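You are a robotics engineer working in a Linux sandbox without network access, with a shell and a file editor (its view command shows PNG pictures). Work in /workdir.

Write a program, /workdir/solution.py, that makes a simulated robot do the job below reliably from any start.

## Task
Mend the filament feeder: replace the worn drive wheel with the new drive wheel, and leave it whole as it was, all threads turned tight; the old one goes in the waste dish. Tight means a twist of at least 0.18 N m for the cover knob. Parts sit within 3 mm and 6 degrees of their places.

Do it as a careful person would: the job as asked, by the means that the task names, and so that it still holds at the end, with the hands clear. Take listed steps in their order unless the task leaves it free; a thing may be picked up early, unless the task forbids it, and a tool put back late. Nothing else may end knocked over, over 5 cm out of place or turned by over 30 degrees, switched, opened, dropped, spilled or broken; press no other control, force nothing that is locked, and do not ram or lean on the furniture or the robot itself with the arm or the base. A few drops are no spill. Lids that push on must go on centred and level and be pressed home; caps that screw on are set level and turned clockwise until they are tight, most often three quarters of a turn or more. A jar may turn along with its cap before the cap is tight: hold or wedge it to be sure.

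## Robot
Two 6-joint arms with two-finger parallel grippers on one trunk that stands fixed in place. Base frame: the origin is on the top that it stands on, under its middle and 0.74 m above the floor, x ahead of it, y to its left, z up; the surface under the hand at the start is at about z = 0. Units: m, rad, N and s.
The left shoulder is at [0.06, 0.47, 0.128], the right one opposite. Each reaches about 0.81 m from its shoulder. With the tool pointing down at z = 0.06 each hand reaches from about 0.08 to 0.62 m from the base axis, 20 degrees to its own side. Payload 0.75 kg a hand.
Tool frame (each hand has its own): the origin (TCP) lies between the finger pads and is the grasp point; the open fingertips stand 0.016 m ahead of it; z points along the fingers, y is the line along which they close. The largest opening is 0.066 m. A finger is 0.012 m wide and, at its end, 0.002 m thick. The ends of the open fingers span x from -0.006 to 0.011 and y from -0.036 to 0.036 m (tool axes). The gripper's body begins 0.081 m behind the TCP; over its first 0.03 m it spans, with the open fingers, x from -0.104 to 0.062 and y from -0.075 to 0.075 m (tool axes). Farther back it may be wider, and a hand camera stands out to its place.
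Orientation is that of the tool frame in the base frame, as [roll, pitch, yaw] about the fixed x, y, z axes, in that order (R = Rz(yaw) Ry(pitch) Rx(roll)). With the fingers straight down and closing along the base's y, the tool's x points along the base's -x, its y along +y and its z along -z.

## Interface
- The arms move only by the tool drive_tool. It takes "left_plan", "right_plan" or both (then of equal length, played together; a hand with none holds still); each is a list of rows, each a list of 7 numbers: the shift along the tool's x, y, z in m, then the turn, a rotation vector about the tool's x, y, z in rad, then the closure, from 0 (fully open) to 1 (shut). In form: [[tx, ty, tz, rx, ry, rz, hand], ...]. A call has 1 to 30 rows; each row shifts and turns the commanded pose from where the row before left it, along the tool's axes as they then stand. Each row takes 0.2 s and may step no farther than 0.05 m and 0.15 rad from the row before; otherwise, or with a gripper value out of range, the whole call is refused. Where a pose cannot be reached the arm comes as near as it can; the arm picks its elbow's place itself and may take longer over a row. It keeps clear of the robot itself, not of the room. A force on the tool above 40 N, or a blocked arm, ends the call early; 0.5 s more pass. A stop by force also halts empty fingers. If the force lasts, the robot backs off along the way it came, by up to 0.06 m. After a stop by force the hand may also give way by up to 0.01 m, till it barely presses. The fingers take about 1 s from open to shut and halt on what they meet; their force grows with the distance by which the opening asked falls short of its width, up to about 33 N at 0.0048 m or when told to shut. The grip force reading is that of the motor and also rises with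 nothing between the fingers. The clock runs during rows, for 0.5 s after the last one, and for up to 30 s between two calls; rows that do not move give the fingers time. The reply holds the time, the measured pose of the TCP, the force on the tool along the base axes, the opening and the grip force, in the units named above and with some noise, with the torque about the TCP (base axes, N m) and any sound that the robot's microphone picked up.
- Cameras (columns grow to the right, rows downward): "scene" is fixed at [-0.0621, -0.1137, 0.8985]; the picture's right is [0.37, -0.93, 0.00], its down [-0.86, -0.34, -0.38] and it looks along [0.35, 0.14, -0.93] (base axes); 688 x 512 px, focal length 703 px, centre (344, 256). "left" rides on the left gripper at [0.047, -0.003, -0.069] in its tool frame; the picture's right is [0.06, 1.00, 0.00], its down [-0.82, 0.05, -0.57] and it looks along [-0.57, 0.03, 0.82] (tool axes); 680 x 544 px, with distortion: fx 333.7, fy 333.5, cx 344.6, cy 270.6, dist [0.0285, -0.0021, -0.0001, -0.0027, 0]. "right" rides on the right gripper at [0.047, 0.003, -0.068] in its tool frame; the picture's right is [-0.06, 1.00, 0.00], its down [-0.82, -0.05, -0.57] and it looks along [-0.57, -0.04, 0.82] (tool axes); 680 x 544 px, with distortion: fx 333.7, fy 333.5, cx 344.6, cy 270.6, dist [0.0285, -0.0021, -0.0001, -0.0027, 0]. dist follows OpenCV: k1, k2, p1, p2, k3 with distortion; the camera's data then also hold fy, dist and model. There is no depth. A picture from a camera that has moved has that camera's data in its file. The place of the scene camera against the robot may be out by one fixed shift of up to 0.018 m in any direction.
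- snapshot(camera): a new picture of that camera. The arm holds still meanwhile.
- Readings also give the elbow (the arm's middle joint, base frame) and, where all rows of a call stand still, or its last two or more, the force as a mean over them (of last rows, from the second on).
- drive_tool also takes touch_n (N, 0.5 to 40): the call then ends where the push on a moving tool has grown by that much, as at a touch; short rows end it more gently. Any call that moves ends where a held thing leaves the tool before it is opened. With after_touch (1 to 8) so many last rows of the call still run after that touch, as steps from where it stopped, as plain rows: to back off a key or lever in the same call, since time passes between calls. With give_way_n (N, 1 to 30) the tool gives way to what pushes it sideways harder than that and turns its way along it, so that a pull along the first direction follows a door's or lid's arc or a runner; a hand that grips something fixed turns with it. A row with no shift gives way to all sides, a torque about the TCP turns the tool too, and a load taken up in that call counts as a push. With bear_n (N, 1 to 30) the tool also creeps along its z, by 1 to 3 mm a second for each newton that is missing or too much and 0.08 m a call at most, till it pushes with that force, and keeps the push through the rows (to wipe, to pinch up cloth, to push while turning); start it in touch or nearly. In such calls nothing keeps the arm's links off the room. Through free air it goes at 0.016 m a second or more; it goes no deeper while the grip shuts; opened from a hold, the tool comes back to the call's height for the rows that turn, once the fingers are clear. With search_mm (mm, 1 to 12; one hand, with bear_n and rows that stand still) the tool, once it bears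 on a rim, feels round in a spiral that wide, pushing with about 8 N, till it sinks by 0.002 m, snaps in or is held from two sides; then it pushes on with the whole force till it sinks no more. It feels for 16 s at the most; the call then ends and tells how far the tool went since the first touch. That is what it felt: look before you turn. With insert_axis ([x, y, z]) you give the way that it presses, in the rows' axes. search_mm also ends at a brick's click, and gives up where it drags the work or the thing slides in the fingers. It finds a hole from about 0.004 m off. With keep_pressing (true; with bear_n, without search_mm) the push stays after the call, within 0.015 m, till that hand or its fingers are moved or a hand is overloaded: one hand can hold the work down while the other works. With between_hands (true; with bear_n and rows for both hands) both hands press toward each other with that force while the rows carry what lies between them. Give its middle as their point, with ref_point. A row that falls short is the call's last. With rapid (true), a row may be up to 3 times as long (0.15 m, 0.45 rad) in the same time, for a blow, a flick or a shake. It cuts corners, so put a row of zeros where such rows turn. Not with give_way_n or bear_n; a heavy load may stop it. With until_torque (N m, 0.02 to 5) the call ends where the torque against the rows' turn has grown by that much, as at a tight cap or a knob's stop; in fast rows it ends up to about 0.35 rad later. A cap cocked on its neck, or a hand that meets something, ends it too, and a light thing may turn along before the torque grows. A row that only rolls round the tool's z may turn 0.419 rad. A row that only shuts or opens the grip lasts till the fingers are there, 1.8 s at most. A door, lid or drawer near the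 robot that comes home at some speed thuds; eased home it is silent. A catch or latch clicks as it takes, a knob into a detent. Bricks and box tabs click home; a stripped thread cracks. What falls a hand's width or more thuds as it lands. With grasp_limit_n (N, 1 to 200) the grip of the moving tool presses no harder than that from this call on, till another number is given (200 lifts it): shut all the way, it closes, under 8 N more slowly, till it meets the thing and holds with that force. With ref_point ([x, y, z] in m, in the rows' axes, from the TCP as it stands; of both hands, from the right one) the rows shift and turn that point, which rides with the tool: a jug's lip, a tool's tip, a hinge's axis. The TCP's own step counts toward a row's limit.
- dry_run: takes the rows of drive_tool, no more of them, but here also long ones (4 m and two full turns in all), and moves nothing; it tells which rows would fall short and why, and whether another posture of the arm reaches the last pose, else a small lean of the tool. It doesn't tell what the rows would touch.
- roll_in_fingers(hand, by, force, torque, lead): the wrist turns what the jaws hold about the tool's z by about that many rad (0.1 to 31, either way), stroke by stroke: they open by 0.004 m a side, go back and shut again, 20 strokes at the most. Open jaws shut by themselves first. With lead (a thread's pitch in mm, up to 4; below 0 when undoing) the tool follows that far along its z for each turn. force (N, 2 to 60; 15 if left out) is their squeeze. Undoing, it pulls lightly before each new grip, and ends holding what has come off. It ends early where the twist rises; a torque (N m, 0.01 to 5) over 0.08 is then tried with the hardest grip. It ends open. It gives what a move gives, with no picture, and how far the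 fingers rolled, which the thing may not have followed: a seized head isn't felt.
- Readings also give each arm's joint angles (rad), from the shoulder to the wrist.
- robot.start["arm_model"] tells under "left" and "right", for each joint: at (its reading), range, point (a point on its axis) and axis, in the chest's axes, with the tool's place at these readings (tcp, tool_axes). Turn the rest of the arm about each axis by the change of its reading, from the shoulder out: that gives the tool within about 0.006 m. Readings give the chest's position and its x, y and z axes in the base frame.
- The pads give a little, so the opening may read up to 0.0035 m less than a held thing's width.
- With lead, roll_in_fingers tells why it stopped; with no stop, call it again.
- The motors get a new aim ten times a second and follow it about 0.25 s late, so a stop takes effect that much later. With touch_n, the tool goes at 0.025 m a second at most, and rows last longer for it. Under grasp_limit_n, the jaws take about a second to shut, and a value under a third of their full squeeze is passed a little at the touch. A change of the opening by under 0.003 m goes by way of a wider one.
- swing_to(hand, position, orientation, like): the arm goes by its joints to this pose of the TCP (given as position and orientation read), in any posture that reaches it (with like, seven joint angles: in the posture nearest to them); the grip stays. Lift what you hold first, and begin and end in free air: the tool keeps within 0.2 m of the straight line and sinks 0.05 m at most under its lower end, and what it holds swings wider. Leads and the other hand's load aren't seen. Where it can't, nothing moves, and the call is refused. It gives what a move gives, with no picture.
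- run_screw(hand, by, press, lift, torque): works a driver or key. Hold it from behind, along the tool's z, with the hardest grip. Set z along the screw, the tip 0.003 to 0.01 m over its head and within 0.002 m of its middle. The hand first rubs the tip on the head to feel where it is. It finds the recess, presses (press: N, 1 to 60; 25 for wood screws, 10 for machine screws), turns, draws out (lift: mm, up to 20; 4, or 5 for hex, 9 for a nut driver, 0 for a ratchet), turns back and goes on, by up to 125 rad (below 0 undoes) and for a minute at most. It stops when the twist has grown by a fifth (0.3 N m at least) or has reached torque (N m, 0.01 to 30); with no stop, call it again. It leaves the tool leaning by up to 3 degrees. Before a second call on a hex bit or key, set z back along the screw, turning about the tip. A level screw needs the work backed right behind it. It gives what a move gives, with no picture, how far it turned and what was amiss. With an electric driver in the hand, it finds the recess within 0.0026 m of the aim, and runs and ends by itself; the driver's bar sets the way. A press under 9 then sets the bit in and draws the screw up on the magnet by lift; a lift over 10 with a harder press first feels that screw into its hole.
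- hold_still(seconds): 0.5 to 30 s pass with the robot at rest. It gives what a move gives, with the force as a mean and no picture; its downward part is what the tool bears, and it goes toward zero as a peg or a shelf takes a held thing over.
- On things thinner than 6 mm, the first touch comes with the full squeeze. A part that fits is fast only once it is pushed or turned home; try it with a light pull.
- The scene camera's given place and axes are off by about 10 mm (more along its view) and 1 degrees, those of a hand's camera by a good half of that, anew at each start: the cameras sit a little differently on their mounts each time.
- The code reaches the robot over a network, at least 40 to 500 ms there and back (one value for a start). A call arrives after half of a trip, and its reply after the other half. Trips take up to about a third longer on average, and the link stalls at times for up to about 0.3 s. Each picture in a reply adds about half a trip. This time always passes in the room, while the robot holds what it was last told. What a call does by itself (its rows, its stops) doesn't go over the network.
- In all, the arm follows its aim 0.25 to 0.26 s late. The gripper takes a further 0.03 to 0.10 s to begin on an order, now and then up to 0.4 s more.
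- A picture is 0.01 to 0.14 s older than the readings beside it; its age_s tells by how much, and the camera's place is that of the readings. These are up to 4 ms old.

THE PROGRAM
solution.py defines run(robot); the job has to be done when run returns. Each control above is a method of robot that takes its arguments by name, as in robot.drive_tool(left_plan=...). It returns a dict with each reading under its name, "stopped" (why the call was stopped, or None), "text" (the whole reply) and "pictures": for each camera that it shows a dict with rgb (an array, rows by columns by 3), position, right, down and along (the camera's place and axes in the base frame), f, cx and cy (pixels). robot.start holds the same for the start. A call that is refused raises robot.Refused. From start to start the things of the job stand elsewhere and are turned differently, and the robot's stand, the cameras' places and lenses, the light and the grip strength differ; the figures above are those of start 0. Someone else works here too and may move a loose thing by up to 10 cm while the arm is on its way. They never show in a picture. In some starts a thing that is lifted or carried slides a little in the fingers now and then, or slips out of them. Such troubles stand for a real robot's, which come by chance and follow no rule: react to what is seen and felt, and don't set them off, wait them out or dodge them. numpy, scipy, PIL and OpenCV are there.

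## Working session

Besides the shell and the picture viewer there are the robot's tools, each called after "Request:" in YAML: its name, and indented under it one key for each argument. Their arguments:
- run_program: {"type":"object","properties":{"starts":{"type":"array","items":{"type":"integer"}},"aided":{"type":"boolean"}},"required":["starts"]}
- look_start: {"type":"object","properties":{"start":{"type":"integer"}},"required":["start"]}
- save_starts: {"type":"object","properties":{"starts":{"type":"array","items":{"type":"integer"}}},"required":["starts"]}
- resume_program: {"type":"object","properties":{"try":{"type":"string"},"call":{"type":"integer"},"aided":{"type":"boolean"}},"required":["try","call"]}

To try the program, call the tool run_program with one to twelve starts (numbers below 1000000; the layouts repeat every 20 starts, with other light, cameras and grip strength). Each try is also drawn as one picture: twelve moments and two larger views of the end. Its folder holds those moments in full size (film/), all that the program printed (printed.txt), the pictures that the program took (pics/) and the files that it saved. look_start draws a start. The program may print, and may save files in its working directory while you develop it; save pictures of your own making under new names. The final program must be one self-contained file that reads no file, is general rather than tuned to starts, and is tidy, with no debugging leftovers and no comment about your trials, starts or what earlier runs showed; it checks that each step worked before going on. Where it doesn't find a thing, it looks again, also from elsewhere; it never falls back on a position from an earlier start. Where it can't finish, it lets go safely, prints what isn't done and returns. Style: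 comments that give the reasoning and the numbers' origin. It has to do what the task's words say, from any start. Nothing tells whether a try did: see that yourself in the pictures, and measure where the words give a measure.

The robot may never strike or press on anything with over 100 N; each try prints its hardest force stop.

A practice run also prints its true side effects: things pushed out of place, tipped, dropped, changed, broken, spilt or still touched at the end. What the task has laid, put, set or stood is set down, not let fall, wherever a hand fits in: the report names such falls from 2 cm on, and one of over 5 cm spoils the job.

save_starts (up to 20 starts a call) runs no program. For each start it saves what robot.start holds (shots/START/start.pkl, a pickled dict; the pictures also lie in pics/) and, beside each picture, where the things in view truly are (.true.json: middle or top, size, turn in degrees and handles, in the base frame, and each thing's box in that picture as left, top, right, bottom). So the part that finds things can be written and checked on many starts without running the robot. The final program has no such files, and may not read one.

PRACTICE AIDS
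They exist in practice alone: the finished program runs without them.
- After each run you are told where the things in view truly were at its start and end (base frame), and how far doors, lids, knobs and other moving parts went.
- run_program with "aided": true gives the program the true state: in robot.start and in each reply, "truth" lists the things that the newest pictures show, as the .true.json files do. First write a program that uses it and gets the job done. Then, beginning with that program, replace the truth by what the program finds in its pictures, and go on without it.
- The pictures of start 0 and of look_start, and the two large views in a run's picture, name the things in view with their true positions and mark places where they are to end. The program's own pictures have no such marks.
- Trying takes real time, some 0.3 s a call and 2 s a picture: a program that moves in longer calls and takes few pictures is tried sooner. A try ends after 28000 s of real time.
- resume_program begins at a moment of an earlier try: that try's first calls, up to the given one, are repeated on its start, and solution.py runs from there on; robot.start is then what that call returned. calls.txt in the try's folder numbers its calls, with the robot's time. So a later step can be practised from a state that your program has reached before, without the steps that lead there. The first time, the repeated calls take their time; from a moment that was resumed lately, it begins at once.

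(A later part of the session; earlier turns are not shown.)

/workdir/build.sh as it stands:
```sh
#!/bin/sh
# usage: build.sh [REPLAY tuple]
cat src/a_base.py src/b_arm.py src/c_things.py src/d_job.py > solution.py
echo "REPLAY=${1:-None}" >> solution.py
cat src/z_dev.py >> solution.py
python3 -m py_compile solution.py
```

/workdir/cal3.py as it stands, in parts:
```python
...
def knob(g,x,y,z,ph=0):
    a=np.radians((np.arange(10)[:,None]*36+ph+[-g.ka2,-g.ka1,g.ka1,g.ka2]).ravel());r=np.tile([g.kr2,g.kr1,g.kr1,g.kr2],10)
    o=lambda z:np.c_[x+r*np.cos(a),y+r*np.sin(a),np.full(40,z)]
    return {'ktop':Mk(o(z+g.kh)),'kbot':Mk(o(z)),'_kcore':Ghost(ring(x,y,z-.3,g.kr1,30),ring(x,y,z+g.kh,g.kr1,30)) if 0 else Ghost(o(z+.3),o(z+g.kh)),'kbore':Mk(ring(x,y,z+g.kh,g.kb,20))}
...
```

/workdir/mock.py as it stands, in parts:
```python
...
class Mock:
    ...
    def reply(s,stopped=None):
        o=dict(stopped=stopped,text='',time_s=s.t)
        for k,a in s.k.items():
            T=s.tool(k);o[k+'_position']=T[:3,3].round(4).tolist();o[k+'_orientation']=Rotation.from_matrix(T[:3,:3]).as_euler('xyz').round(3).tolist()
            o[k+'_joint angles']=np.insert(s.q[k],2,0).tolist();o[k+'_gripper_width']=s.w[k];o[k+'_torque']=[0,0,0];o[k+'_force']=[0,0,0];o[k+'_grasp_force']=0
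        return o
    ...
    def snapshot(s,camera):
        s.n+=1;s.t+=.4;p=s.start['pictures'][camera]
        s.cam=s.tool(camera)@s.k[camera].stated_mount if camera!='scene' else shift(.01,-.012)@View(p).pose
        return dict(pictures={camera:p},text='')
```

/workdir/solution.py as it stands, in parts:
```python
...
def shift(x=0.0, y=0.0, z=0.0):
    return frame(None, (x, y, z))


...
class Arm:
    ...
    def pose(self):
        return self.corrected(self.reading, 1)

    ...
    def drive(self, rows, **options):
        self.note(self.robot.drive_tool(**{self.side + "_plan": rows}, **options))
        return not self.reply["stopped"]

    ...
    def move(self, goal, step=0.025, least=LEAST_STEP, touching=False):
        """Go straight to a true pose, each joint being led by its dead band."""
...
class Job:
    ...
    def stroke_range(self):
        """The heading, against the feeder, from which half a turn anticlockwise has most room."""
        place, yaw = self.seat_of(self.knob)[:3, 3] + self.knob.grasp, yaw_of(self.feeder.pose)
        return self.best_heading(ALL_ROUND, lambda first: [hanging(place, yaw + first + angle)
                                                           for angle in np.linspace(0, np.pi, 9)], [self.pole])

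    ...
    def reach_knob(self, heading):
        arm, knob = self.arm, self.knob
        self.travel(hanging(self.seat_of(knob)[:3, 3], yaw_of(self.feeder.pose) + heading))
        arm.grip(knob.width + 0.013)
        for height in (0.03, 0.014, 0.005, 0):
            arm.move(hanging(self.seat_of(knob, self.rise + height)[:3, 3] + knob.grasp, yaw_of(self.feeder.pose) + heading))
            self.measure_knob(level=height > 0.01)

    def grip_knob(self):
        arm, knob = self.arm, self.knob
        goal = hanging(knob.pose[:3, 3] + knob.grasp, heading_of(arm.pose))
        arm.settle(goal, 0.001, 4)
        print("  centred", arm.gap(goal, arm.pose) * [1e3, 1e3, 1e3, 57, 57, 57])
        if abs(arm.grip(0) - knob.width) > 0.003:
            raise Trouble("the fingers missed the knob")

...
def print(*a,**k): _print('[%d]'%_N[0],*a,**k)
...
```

Request:
resume_program:
  try: "017_start0"
  call: 428
  aided: true

```text
start 0: the program ran to its end; ended at 734 s after 63 calls; force stops 0; side effects: fd cover is still touched; fd nut is still touched; picture: runs/018_start0/film.png
truly, at the start (base frame, m): filament feeder middle [0.204, 0.061, 0.05], turned 53.0 degrees; new drive wheel middle [0.347, 0.132, 0.008], turned 132.0 degrees; feeder cover middle [0.205, 0.06, 0.082], turned 53.0 degrees; cover knob middle [0.22, 0.048, 0.092], turned 53.0 degrees; worn drive wheel middle [0.204, 0.061, 0.068], turned 53.0 degrees; waste top [0.293, -0.105, 0.004], turned 18.0 degrees; waste dish middle [0.293, -0.105, 0.011], turned 18.0 degrees; spares dish middle [0.24, 0.253, 0.007], turned 99.0 degrees
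truly, at the end (base frame, m): filament feeder middle [0.208, 0.061, 0.05], turned 55.0 degrees; new drive wheel middle [0.208, 0.061, 0.068], turned 17.0 degrees; feeder cover middle [0.21, 0.061, 0.082], turned 55.0 degrees; cover knob middle [0.225, 0.049, 0.092], turned -178.0 degrees; worn drive wheel middle [0.297, -0.1, 0.012], turned -30.0 degrees; waste top [0.294, -0.103, 0.004], turned 18.0 degrees; waste dish middle [0.294, -0.103, 0.011], turned 18.0 degrees; spares dish middle [0.24, 0.253, 0.007], turned 99.0 degrees
0.05, 0.092]
[443] == -12.4 [0.62, 0.32, 0.37] [-1.1, 1.3, 27.3] 0.0254 0.1034 -126.0 55.0 [0.225, 0.05, 0.092]
[445] == -15.1 [0.45, 0.2, 0.36] [-4.2, 6.3, 25.7] 0.0254 0.1032 -128.0 55.0 [0.225, 0.05, 0.092]
[447] == -17.0 [0.57, 0.27, 0.39] [-2.0, 2.0, 25.7] 0.0255 0.1031 -131.0 55.0 [0.225, 0.05, 0.092]
[449] == -20.2 [0.38, 0.2, 0.16] [-4.2, 7.4, 22.3] 0.0255 0.103 -133.0 55.0 [0.225, 0.05, 0.092]
[451] == -22.2 [0.61, 0.18, 0.23] [-1.7, 2.7, 24.9] 0.0255 0.103 -136.0 55.0 [0.225, 0.049, 0.092]
[453] == -24.4 [0.39, 0.13, 0.27] [-4.8, 7.0, 23.9] 0.0254 0.1029 -138.0 55.0 [0.225, 0.049, 0.092]
[455] == -26.7 [0.3, 0.2, 0.29] [-4.3, 7.0, 23.5] 0.0254 0.1029 -140.0 55.0 [0.225, 0.049, 0.092]
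[457] == -29.0 [0.59, 0.32, 0.32] [-2.0, 1.8, 26.4] 0.0254 0.1029 -142.0 55.0 [0.225, 0.049, 0.092]
[459] == -31.1 [0.89, 0.06, 0.38] [-2.8, 1.2, 26.4] 0.0254 0.1029 -145.0 55.0 [0.225, 0.049, 0.092]
[461] == -33.7 [0.63, -0.09, 0.35] [-5.7, 7.4, 23.4] 0.0254 0.1029 -147.0 55.0 [0.225, 0.049, 0.092]
[463] == -35.4 [0.83, 0.02, 0.43] [-4.5, 6.1, 25.5] 0.0254 0.1029 -149.0 55.0 [0.225, 0.049, 0.092]
[465] == -37.7 [0.6, 0.32, 0.47] [-3.7, 5.5, 26.0] 0.0254 0.1029 -151.0 55.0 [0.225, 0.049, 0.092]
[467] == -39.6 [0.74, 0.33, 0.54] [-1.5, 0.7, 25.8] 0.0254 0.1029 -153.0 55.0 [0.225, 0.049, 0.092]
[469] == -41.1 [0.73, 0.36, 0.58] [-2.0, 1.3, 26.6] 0.0254 0.1029 -155.0 55.0 [0.225, 0.049, 0.092]
[471] == -43.4 [0.63, 0.02, 0.7] [-4.5, 6.6, 25.3] 0.0254 0.1029 -157.0 55.0 [0.225, 0.049, 0.092]
[473] == -46.0 [0.73, 0.38, 0.61] [-2.0, 2.6, 25.9] 0.0254 0.1029 -159.0 55.0 [0.225, 0.049, 0.092]
[475] == -47.8 [0.55, 0.21, 0.69] [-5.2, 5.4, 24.8] 0.0254 0.1029 -161.0 55.0 [0.225, 0.049, 0.092]
[477] == -50.5 [0.77, 0.28, 0.69] [-3.5, 1.8, 23.7] 0.0254 0.1029 -164.0 55.0 [0.225, 0.049, 0.092]
[479] == -52.7 [0.43, 0.19, 0.69] [-5.1, 7.7, 21.7] 0.0254 0.1028 -166.0 55.0 [0.225, 0.049, 0.092]
[481] == -54.9 [0.56, 0.15, 0.72] [-4.2, 6.3, 23.1] 0.0252 0.1028 -168.0 55.0 [0.225, 0.049, 0.092]
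[483] == -57.1 [0.64, 0.2, 0.76] [-4.8, 6.7, 24.5] 0.0252 0.1028 -170.0 55.0 [0.225, 0.049, 0.092]
[485] == -59.3 [0.52, 0.21, 0.81] [-4.0, 8.5, 24.0] 0.0252 0.1028 -172.0 55.0 [0.225, 0.049, 0.092]
[487] == -61.6 [0.58, 0.15, 0.81] [-4.4, 6.0, 24.5] 0.0252 0.1028 -174.0 55.0 [0.225, 0.049, 0.092]
[489] == -63.9 [0.38, 0.04, 0.82] [-5.1, 7.6, 22.6] 0.0252 0.1028 -176.0 55.0 [0.225, 0.049, 0.092]
[491] == -66.0 [0.66, 0.0, 0.88] [-6.1, 7.2, 24.6] 0.0252 0.1025 -178.0 55.0 [0.225, 0.049, 0.092]
```

```bash
cd /workdir; cat runs/018_start0/printed.txt | cut -c1-200
```

```text
[431] == 0.0 [0.7, 0.18, 0.1] [-1.0, 2.7, 30.6] 0.0254 0.1051 -114.0 56.0 [0.225, 0.05, 0.092]
[433] == -1.9 [0.72, 0.19, 0.18] [-1.0, 1.3, 28.6] 0.0254 0.1041 -115.0 56.0 [0.225, 0.05, 0.092]
[435] == -3.8 [0.39, 0.29, 0.2] [-3.3, 5.5, 25.0] 0.0254 0.1039 -117.0 55.0 [0.225, 0.05, 0.092]
[437] == -6.3 [0.5, 0.26, 0.25] [-3.5, 6.6, 25.2] 0.0254 0.1038 -120.0 55.0 [0.225, 0.05, 0.092]
[439] == -8.4 [0.53, 0.27, 0.28] [-2.7, 5.4, 25.0] 0.0254 0.1037 -122.0 55.0 [0.225, 0.05, 0.092]
[441] == -10.3 [0.45, 0.23, 0.3] [-3.0, 5.3, 24.9] 0.0254 0.1036 -124.0 55.0 [0.225, 0.05, 0.092]
[443] == -12.4 [0.62, 0.32, 0.37] [-1.1, 1.3, 27.3] 0.0254 0.1034 -126.0 55.0 [0.225, 0.05, 0.092]
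[445] == -15.1 [0.45, 0.2, 0.36] [-4.2, 6.3, 25.7] 0.0254 0.1032 -128.0 55.0 [0.225, 0.05, 0.092]
[447] == -17.0 [0.57, 0.27, 0.39] [-2.0, 2.0, 25.7] 0.0255 0.1031 -131.0 55.0 [0.225, 0.05, 0.092]
[449] == -20.2 [0.38, 0.2, 0.16] [-4.2, 7.4, 22.3] 0.0255 0.103 -133.0 55.0 [0.225, 0.05, 0.092]
[451] == -22.2 [0.61, 0.18, 0.23] [-1.7, 2.7, 24.9] 0.0255 0.103 -136.0 55.0 [0.225, 0.049, 0.092]
[453] == -24.4 [0.39, 0.13, 0.27] [-4.8, 7.0, 23.9] 0.0254 0.1029 -138.0 55.0 [0.225, 0.049, 0.092]
[455] == -26.7 [0.3, 0.2, 0.29] [-4.3, 7.0, 23.5] 0.0254 0.1029 -140.0 55.0 [0.225, 0.049, 0.092]
[457] == -29.0 [0.59, 0.32, 0.32] [-2.0, 1.8, 26.4] 0.0254 0.1029 -142.0 55.0 [0.225, 0.049, 0.092]
[459] == -31.1 [0.89, 0.06, 0.38] [-2.8, 1.2, 26.4] 0.0254 0.1029 -145.0 55.0 [0.225, 0.049, 0.092]
[461] == -33.7 [0.63, -0.09, 0.35] [-5.7, 7.4, 23.4] 0.0254 0.1029 -147.0 55.0 [0.225, 0.049, 0.092]
[463] == -35.4 [0.83, 0.02, 0.43] [-4.5, 6.1, 25.5] 0.0254 0.1029 -149.0 55.0 [0.225, 0.049, 0.092]
[465] == -37.7 [0.6, 0.32, 0.47] [-3.7, 5.5, 26.0] 0.0254 0.1029 -151.0 55.0 [0.225, 0.049, 0.092]
[467] == -39.6 [0.74, 0.33, 0.54] [-1.5, 0.7, 25.8] 0.0254 0.1029 -153.0 55.0 [0.225, 0.049, 0.092]
[469] == -41.1 [0.73, 0.36, 0.58] [-2.0, 1.3, 26.6] 0.0254 0.1029 -155.0 55.0 [0.225, 0.049, 0.092]
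[471] == -43.4 [0.63, 0.02, 0.7] [-4.5, 6.6, 25.3] 0.0254 0.1029 -157.0 55.0 [0.225, 0.049, 0.092]
[473] == -46.0 [0.73, 0.38, 0.61] [-2.0, 2.6, 25.9] 0.0254 0.1029 -159.0 55.0 [0.225, 0.049, 0.092]
[475] == -47.8 [0.55, 0.21, 0.69] [-5.2, 5.4, 24.8] 0.0254 0.1029 -161.0 55.0 [0.225, 0.049, 0.092]
[477] == -50.5 [0.77, 0.28, 0.69] [-3.5, 1.8, 23.7] 0.0254 0.1029 -164.0 55.0 [0.225, 0.049, 0.092]
[479] == -52.7 [0.43, 0.19, 0.69] [-5.1, 7.7, 21.7] 0.0254 0.1028 -166.0 55.0 [0.225, 0.049, 0.092]
[481] == -54.9 [0.56, 0.15, 0.72] [-4.2, 6.3, 23.1] 0.0252 0.1028 -168.0 55.0 [0.225, 0.049, 0.092]
[483] == -57.1 [0.64, 0.2, 0.76] [-4.8, 6.7, 24.5] 0.0252 0.1028 -170.0 55.0 [0.225, 0.049, 0.092]
[485] == -59.3 [0.52, 0.21, 0.81] [-4.0, 8.5, 24.0] 0.0252 0.1028 -172.0 55.0 [0.225, 0.049, 0.092]
[487] == -61.6 [0.58, 0.15, 0.81] [-4.4, 6.0, 24.5] 0.0252 0.1028 -174.0 55.0 [0.225, 0.049, 0.092]
[489] == -63.9 [0.38, 0.04, 0.82] [-5.1, 7.6, 22.6] 0.0252 0.1028 -176.0 55.0 [0.225, 0.049, 0.092]
[491] == -66.0 [0.66, 0.0, 0.88] [-6.1, 7.2, 24.6] 0.0252 0.1025 -178.0 55.0 [0.225, 0.049, 0.092]
```

```bash
cd /workdir; ./build.sh "('013_start0',7)"; cat >> solution.py <<'EOF'
def TEST(self):
    arm=self.arm;knob=self.knob;knob.grasp=knob.grasp+[0,0,.002]
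    self.reach_knob(self.stroke_range()+np.pi/2);self.grip_knob()
    arm.move(shift(z=-.008)@arm.pose,touching=True);q0=arm.q[5]
    def say(pic):
        t=''
        if pic:
            r=self.robot.snapshot(camera='left');T={o['name']:o for o in r['truth']};t=(T['cover knob']['yaw'],T['feeder cover']['yaw'])
        print('==',np.degrees(arm.q[5]-q0).round(1),arm.reply['left_torque'][2],arm.reply['left_force'],arm.width,arm.pose[2,3].round(4),t)
    say(1)
    for s,n in((1,6),(-1,22),(1,32),(-1,4)):
        for k in range(n):
            arm.drive([[0.0]*5+[.02*s,1.0]]*2+[[0.0]*6+[1.0]]*3);say(k%6==5 or k==n-1)
EOF
```

```text
(no output)
```

Request:
resume_program:
  try: "013_start0"
  call: 7
  aided: true

```text
start 0: the program ran to its end; ended at 152 s after 90 calls; force stops 0; side effects: fd nut is still touched; picture: runs/019_start0/film.png
truly, at the start (base frame, m): filament feeder middle [0.204, 0.061, 0.05], turned 53.0 degrees; new drive wheel middle [0.347, 0.132, 0.008], turned 132.0 degrees; feeder cover middle [0.205, 0.06, 0.082], turned 53.0 degrees; cover knob middle [0.22, 0.048, 0.092], turned 53.0 degrees; worn drive wheel middle [0.204, 0.061, 0.068], turned 53.0 degrees; waste top [0.293, -0.105, 0.004], turned 18.0 degrees; waste dish middle [0.293, -0.105, 0.011], turned 18.0 degrees; spares dish middle [0.24, 0.253, 0.007], turned 99.0 degrees
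truly, at the end (base frame, m): filament feeder middle [0.204, 0.061, 0.05], turned 52.0 degrees; feeder cover middle [0.205, 0.06, 0.082], turned 52.0 degrees; cover knob middle [0.22, 0.048, 0.092], turned 33.0 degrees; worn drive wheel middle [0.204, 0.061, 0.068], turned 52.0 degrees; waste top [0.293, -0.105, 0.004], turned 18.0 degrees; waste dish middle [0.293, -0.105, 0.011], turned 18.0 degrees; spares dish middle [0.24, 0.253, 0.007], turned 99.0 degrees
1062 (74.0, 53.0)
[43] == 15.8 -0.03 [0.6, -5.8, 15.9] 0.0252 0.1062 
[44] == 18.4 -0.05 [1.7, -5.4, 16.2] 0.0252 0.1062 
[45] == 20.6 -0.02 [-2.4, 5.1, 11.0] 0.0252 0.1062 
[46] == 22.9 -0.07 [-2.2, 5.6, 11.4] 0.0252 0.1059 
[47] == 24.8 -0.06 [-0.8, -2.0, 14.1] 0.0252 0.1059 
[49] == 27.3 -0.06 [-2.0, 4.7, 11.0] 0.0252 0.1059 (89.0, 53.0)
[50] == 29.5 -0.02 [-0.5, -0.7, 13.1] 0.0252 0.1058 
[51] == 31.7 -0.07 [-1.4, 0.6, 11.1] 0.0252 0.1058 
[52] == 34.0 -0.07 [-3.4, 6.9, 11.0] 0.0252 0.1058 
[54] == 36.3 0.01 [-1.3, 0.2, 11.0] 0.0252 0.1058 (98.0, 53.0)
[55] == 35.2 0.07 [-0.3, -1.0, 12.5] 0.0252 0.1058 
[56] == 32.7 0.06 [-0.1, -0.7, 12.0] 0.0252 0.1057 
[57] == 30.3 0.1 [-0.5, -2.5, 14.4] 0.0252 0.1057 
[58] == 27.8 0.01 [-1.8, 2.8, 12.4] 0.0252 0.1057 
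[59] == 25.6 0.03 [-1.6, 4.3, 11.5] 0.0252 0.1057 
[61] == 23.6 0.04 [-3.2, 2.7, 12.9] 0.0252 0.1056 (85.0, 53.0)
[62] == 21.2 0.04 [-0.1, -2.4, 13.6] 0.0252 0.1056 
[63] == 18.7 0.08 [0.1, -2.2, 15.4] 0.0252 0.1056 
[64] == 16.7 0.1 [-2.9, 3.9, 11.4] 0.0252 0.1056 
[65] == 14.4 0.0 [-2.9, 5.8, 9.9] 0.0252 0.1056 
[66] == 11.9 0.09 [-2.1, 2.3, 14.0] 0.0252 0.1055 
[68] == 10.1 0.11 [0.2, -2.3, 14.1] 0.0252 0.1055 (72.0, 53.0)
[69] == 7.6 0.08 [0.0, -2.0, 15.3] 0.0252 0.1055 
[70] == 4.9 0.08 [-1.5, -2.6, 15.6] 0.0252 0.1055 
[71] == 3.1 0.13 [-1.1, -1.3, 14.4] 0.0252 0.1054 
[72] == 0.8 0.15 [-2.7, 4.4, 12.7] 0.0251 0.1054 
[73] == -1.6 0.14 [-0.6, -1.3, 14.8] 0.0251 0.1054 
[75] == -3.5 0.21 [-0.6, -1.6, 12.9] 0.0251 0.1054 (59.0, 53.0)
[76] == -5.6 0.18 [-2.8, 3.0, 12.4] 0.0251 0.1056 
[77] == -8.1 0.19 [-1.0, -2.2, 12.1] 0.0251 0.1056 
[78] == -10.0 0.23 [1.8, -6.0, 14.5] 0.0251 0.1056 
[79] == -12.6 0.21 [-3.3, 5.9, 7.1] 0.0251 0.1056 
[80] == -14.6 0.29 [-2.6, 3.5, 10.8] 0.0251 0.1055 
[82] == -16.8 0.33 [-2.3, 5.2, 9.8] 0.0251 0.1055 (46.0, 53.0)
[83] == -18.6 0.37 [-1.0, -2.2, 11.5] 0.0251 0.1054 
[84] == -21.4 0.35 [-3.4, 4.8, 10.6] 0.0251 0.1054 
[85] == -23.4 0.42 [-2.8, 5.1, 10.1] 0.0251 0.1054 
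[86] == -25.2 0.49 [-0.9, -1.7, 12.8] 0.0251 0.1053 
[87] == -27.6 0.48 [-1.3, -1.7, 13.7] 0.0252 0.1053 
[89] == -29.6 0.51 [-3.5, 4.1, 10.3] 0.0252 0.1052 (36.0, 52.0)
[90] == -32.1 0.51 [-1.0, -1.3, 12.2] 0.0254 0.1052 
[92] == -34.1 0.6 [-3.9, 4.3, 10.3] 0.0254 0.1048 (33.0, 52.0)
[93] == -34.3 0.08 [-3.3, 6.0, 9.9] 0.0254 0.1048 
[94] == -33.0 -0.12 [-2.5, 6.2, 9.1] 0.0252 0.1047 
[95] == -30.8 -0.2 [0.8, -2.1, 14.6] 0.0251 0.1045 
[97] == -28.9 -0.31 [-2.8, 9.5, 8.0] 0.0251 0.1043 (33.0, 52.0)
```

```bash
cd /workdir; cat runs/$(ls runs | tail -1)/printed.txt | cut -c1-120
```

```text
[12]   feeder True 0.88 [-1.24 -0.39  0.24 -0.09 -0.29  0.07]
[12]   knob 0.97 [ 0.05 -0.09 -0.27] 7.300036765913479
[14]   feeder True 0.89 [-0.04  0.03  0.17 -0.14  0.07 -0.09]
[14]   knob 0.97 [-0.01 -0.11 -0.33] 7.337959112738975
[16]   feeder False 0.91 [-0.05 -0.24  0.23  0.    0.04  0.03]
[16]   knob 0.95 [ 0.02 -0.12 -0.35] 7.146841893538405
[18]   feeder False 0.92 [ 0.04  0.24 -0.26 -0.02  0.04 -0.06]
[18]   knob 0.92 [ 0.02 -0.1  -0.32] 7.280701890697578
[18]   centred [ 0.57 -0.3   0.55  0.01  0.3   0.  ]
[21] == 0.0 -0.07 [-0.8, -3.5, 18.9] 0.0257 0.1073 (53.0, 53.0)
[22] == -1.1 0.26 [-2.9, 3.7, 13.2] 0.0257 0.1072 
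[23] == -3.5 0.2 [-2.3, 1.3, 13.9] 0.0255 0.107 
[24] == -5.9 0.12 [-3.3, 2.1, 13.7] 0.0254 0.1069 
[25] == -7.9 0.22 [-1.3, -2.8, 16.2] 0.0252 0.1067 
[26] == -9.9 0.25 [-0.7, -2.1, 17.4] 0.0252 0.1066 
[28] == -12.1 0.27 [-0.1, -3.4, 17.0] 0.0252 0.1065 (49.0, 53.0)
[29] == -12.3 -0.12 [-1.1, -2.8, 16.2] 0.0252 0.1065 
[30] == -10.0 -0.16 [-0.9, -0.4, 12.7] 0.0252 0.1065 
[31] == -7.7 -0.22 [-1.8, 5.9, 9.1] 0.0252 0.1065 
[32] == -4.9 -0.18 [0.7, -0.4, 12.0] 0.0252 0.1064 
[33] == -2.8 -0.16 [0.4, -2.5, 16.4] 0.0252 0.1064 
[35] == -0.5 -0.13 [-0.1, -1.8, 15.0] 0.0252 0.1064 (60.0, 53.0)
[36] == 1.9 -0.08 [-2.2, 4.7, 12.6] 0.0252 0.1063 
[37] == 4.2 -0.09 [-1.8, 5.0, 12.7] 0.0252 0.1063 
[38] == 6.5 -0.08 [-2.1, 5.5, 11.0] 0.0252 0.1063 
[39] == 8.9 -0.07 [0.1, -1.3, 13.7] 0.0252 0.1063 
[40] == 11.3 -0.11 [-0.3, 0.2, 13.0] 0.0252 0.1063 
[42] == 13.3 -0.07 [0.6, -7.1, 16.6] 0.0252 0.1062 (74.0, 53.0)
[43] == 15.8 -0.03 [0.6, -5.8, 15.9] 0.0252 0.1062 
[44] == 18.4 -0.05 [1.7, -5.4, 16.2] 0.0252 0.1062 
[45] == 20.6 -0.02 [-2.4, 5.1, 11.0] 0.0252 0.1062 
[46] == 22.9 -0.07 [-2.2, 5.6, 11.4] 0.0252 0.1059 
[47] == 24.8 -0.06 [-0.8, -2.0, 14.1] 0.0252 0.1059 
[49] == 27.3 -0.06 [-2.0, 4.7, 11.0] 0.0252 0.1059 (89.0, 53.0)
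[50] == 29.5 -0.02 [-0.5, -0.7, 13.1] 0.0252 0.1058 
[51] == 31.7 -0.07 [-1.4, 0.6, 11.1] 0.0252 0.1058 
[52] == 34.0 -0.07 [-3.4, 6.9, 11.0] 0.0252 0.1058 
[54] == 36.3 0.01 [-1.3, 0.2, 11.0] 0.0252 0.1058 (98.0, 53.0)
[55] == 35.2 0.07 [-0.3, -1.0, 12.5] 0.0252 0.1058 
[56] == 32.7 0.06 [-0.1, -0.7, 12.0] 0.0252 0.1057 
[57] == 30.3 0.1 [-0.5, -2.5, 14.4] 0.0252 0.1057 
[58] == 27.8 0.01 [-1.8, 2.8, 12.4] 0.0252 0.1057 
[59] == 25.6 0.03 [-1.6, 4.3, 11.5] 0.0252 0.1057 
[61] == 23.6 0.04 [-3.2, 2.7, 12.9] 0.0252 0.1056 (85.0, 53.0)
[62] == 21.2 0.04 [-0.1, -2.4, 13.6] 0.0252 0.1056 
[63] == 18.7 0.08 [0.1, -2.2, 15.4] 0.0252 0.1056 
[64] == 16.7 0.1 [-2.9, 3.9, 11.4] 0.0252 0.1056 
[65] == 14.4 0.0 [-2.9, 5.8, 9.9] 0.0252 0.1056 
[66] == 11.9 0.09 [-2.1, 2.3, 14.0] 0.0252 0.1055 
[68] == 10.1 0.11 [0.2, -2.3, 14.1] 0.0252 0.1055 (72.0, 53.0)
[69] == 7.6 0.08 [0.0, -2.0, 15.3] 0.0252 0.1055 
[70] == 4.9 0.08 [-1.5, -2.6, 15.6] 0.0252 0.1055 
[71] == 3.1 0.13 [-1.1, -1.3, 14.4] 0.0252 0.1054 
[72] == 0.8 0.15 [-2.7, 4.4, 12.7] 0.0251 0.1054 
[73] == -1.6 0.14 [-0.6, -1.3, 14.8] 0.0251 0.1054 
[75] == -3.5 0.21 [-0.6, -1.6, 12.9] 0.0251 0.1054 (59.0, 53.0)
[76] == -5.6 0.18 [-2.8, 3.0, 12.4] 0.0251 0.1056 
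[77] == -8.1 0.19 [-1.0, -2.2, 12.1] 0.0251 0.1056 
[78] == -10.0 0.23 [1.8, -6.0, 14.5] 0.0251 0.1056 
[79] == -12.6 0.21 [-3.3, 5.9, 7.1] 0.0251 0.1056 
[80] == -14.6 0.29 [-2.6, 3.5, 10.8] 0.0251 0.1055 
[82] == -16.8 0.33 [-2.3, 5.2, 9.8] 0.0251 0.1055 (46.0, 53.0)
[83] == -18.6 0.37 [-1.0, -2.2, 11.5] 0.0251 0.1054 
[84] == -21.4 0.35 [-3.4, 4.8, 10.6] 0.0251 0.1054 
[85] == -23.4 0.42 [-2.8, 5.1, 10.1] 0.0251 0.1054 
[86] == -25.2 0.49 [-0.9, -1.7, 12.8] 0.0251 0.1053 
[87] == -27.6 0.48 [-1.3, -1.7, 13.7] 0.0252 0.1053 
[89] == -29.6 0.51 [-3.5, 4.1, 10.3] 0.0252 0.1052 (36.0, 52.0)
[90] == -32.1 0.51 [-1.0, -1.3, 12.2] 0.0254 0.1052 
[92] == -34.1 0.6 [-3.9, 4.3, 10.3] 0.0254 0.1048 (33.0, 52.0)
[93] == -34.3 0.08 [-3.3, 6.0, 9.9] 0.0254 0.1048 
[94] == -33.0 -0.12 [-2.5, 6.2, 9.1] 0.0252 0.1047 
[95] == -30.8 -0.2 [0.8, -2.1, 14.6] 0.0251 0.1045 
[97] == -28.9 -0.31 [-2.8, 9.5, 8.0] 0.0251 0.1043 (33.0, 52.0)
```

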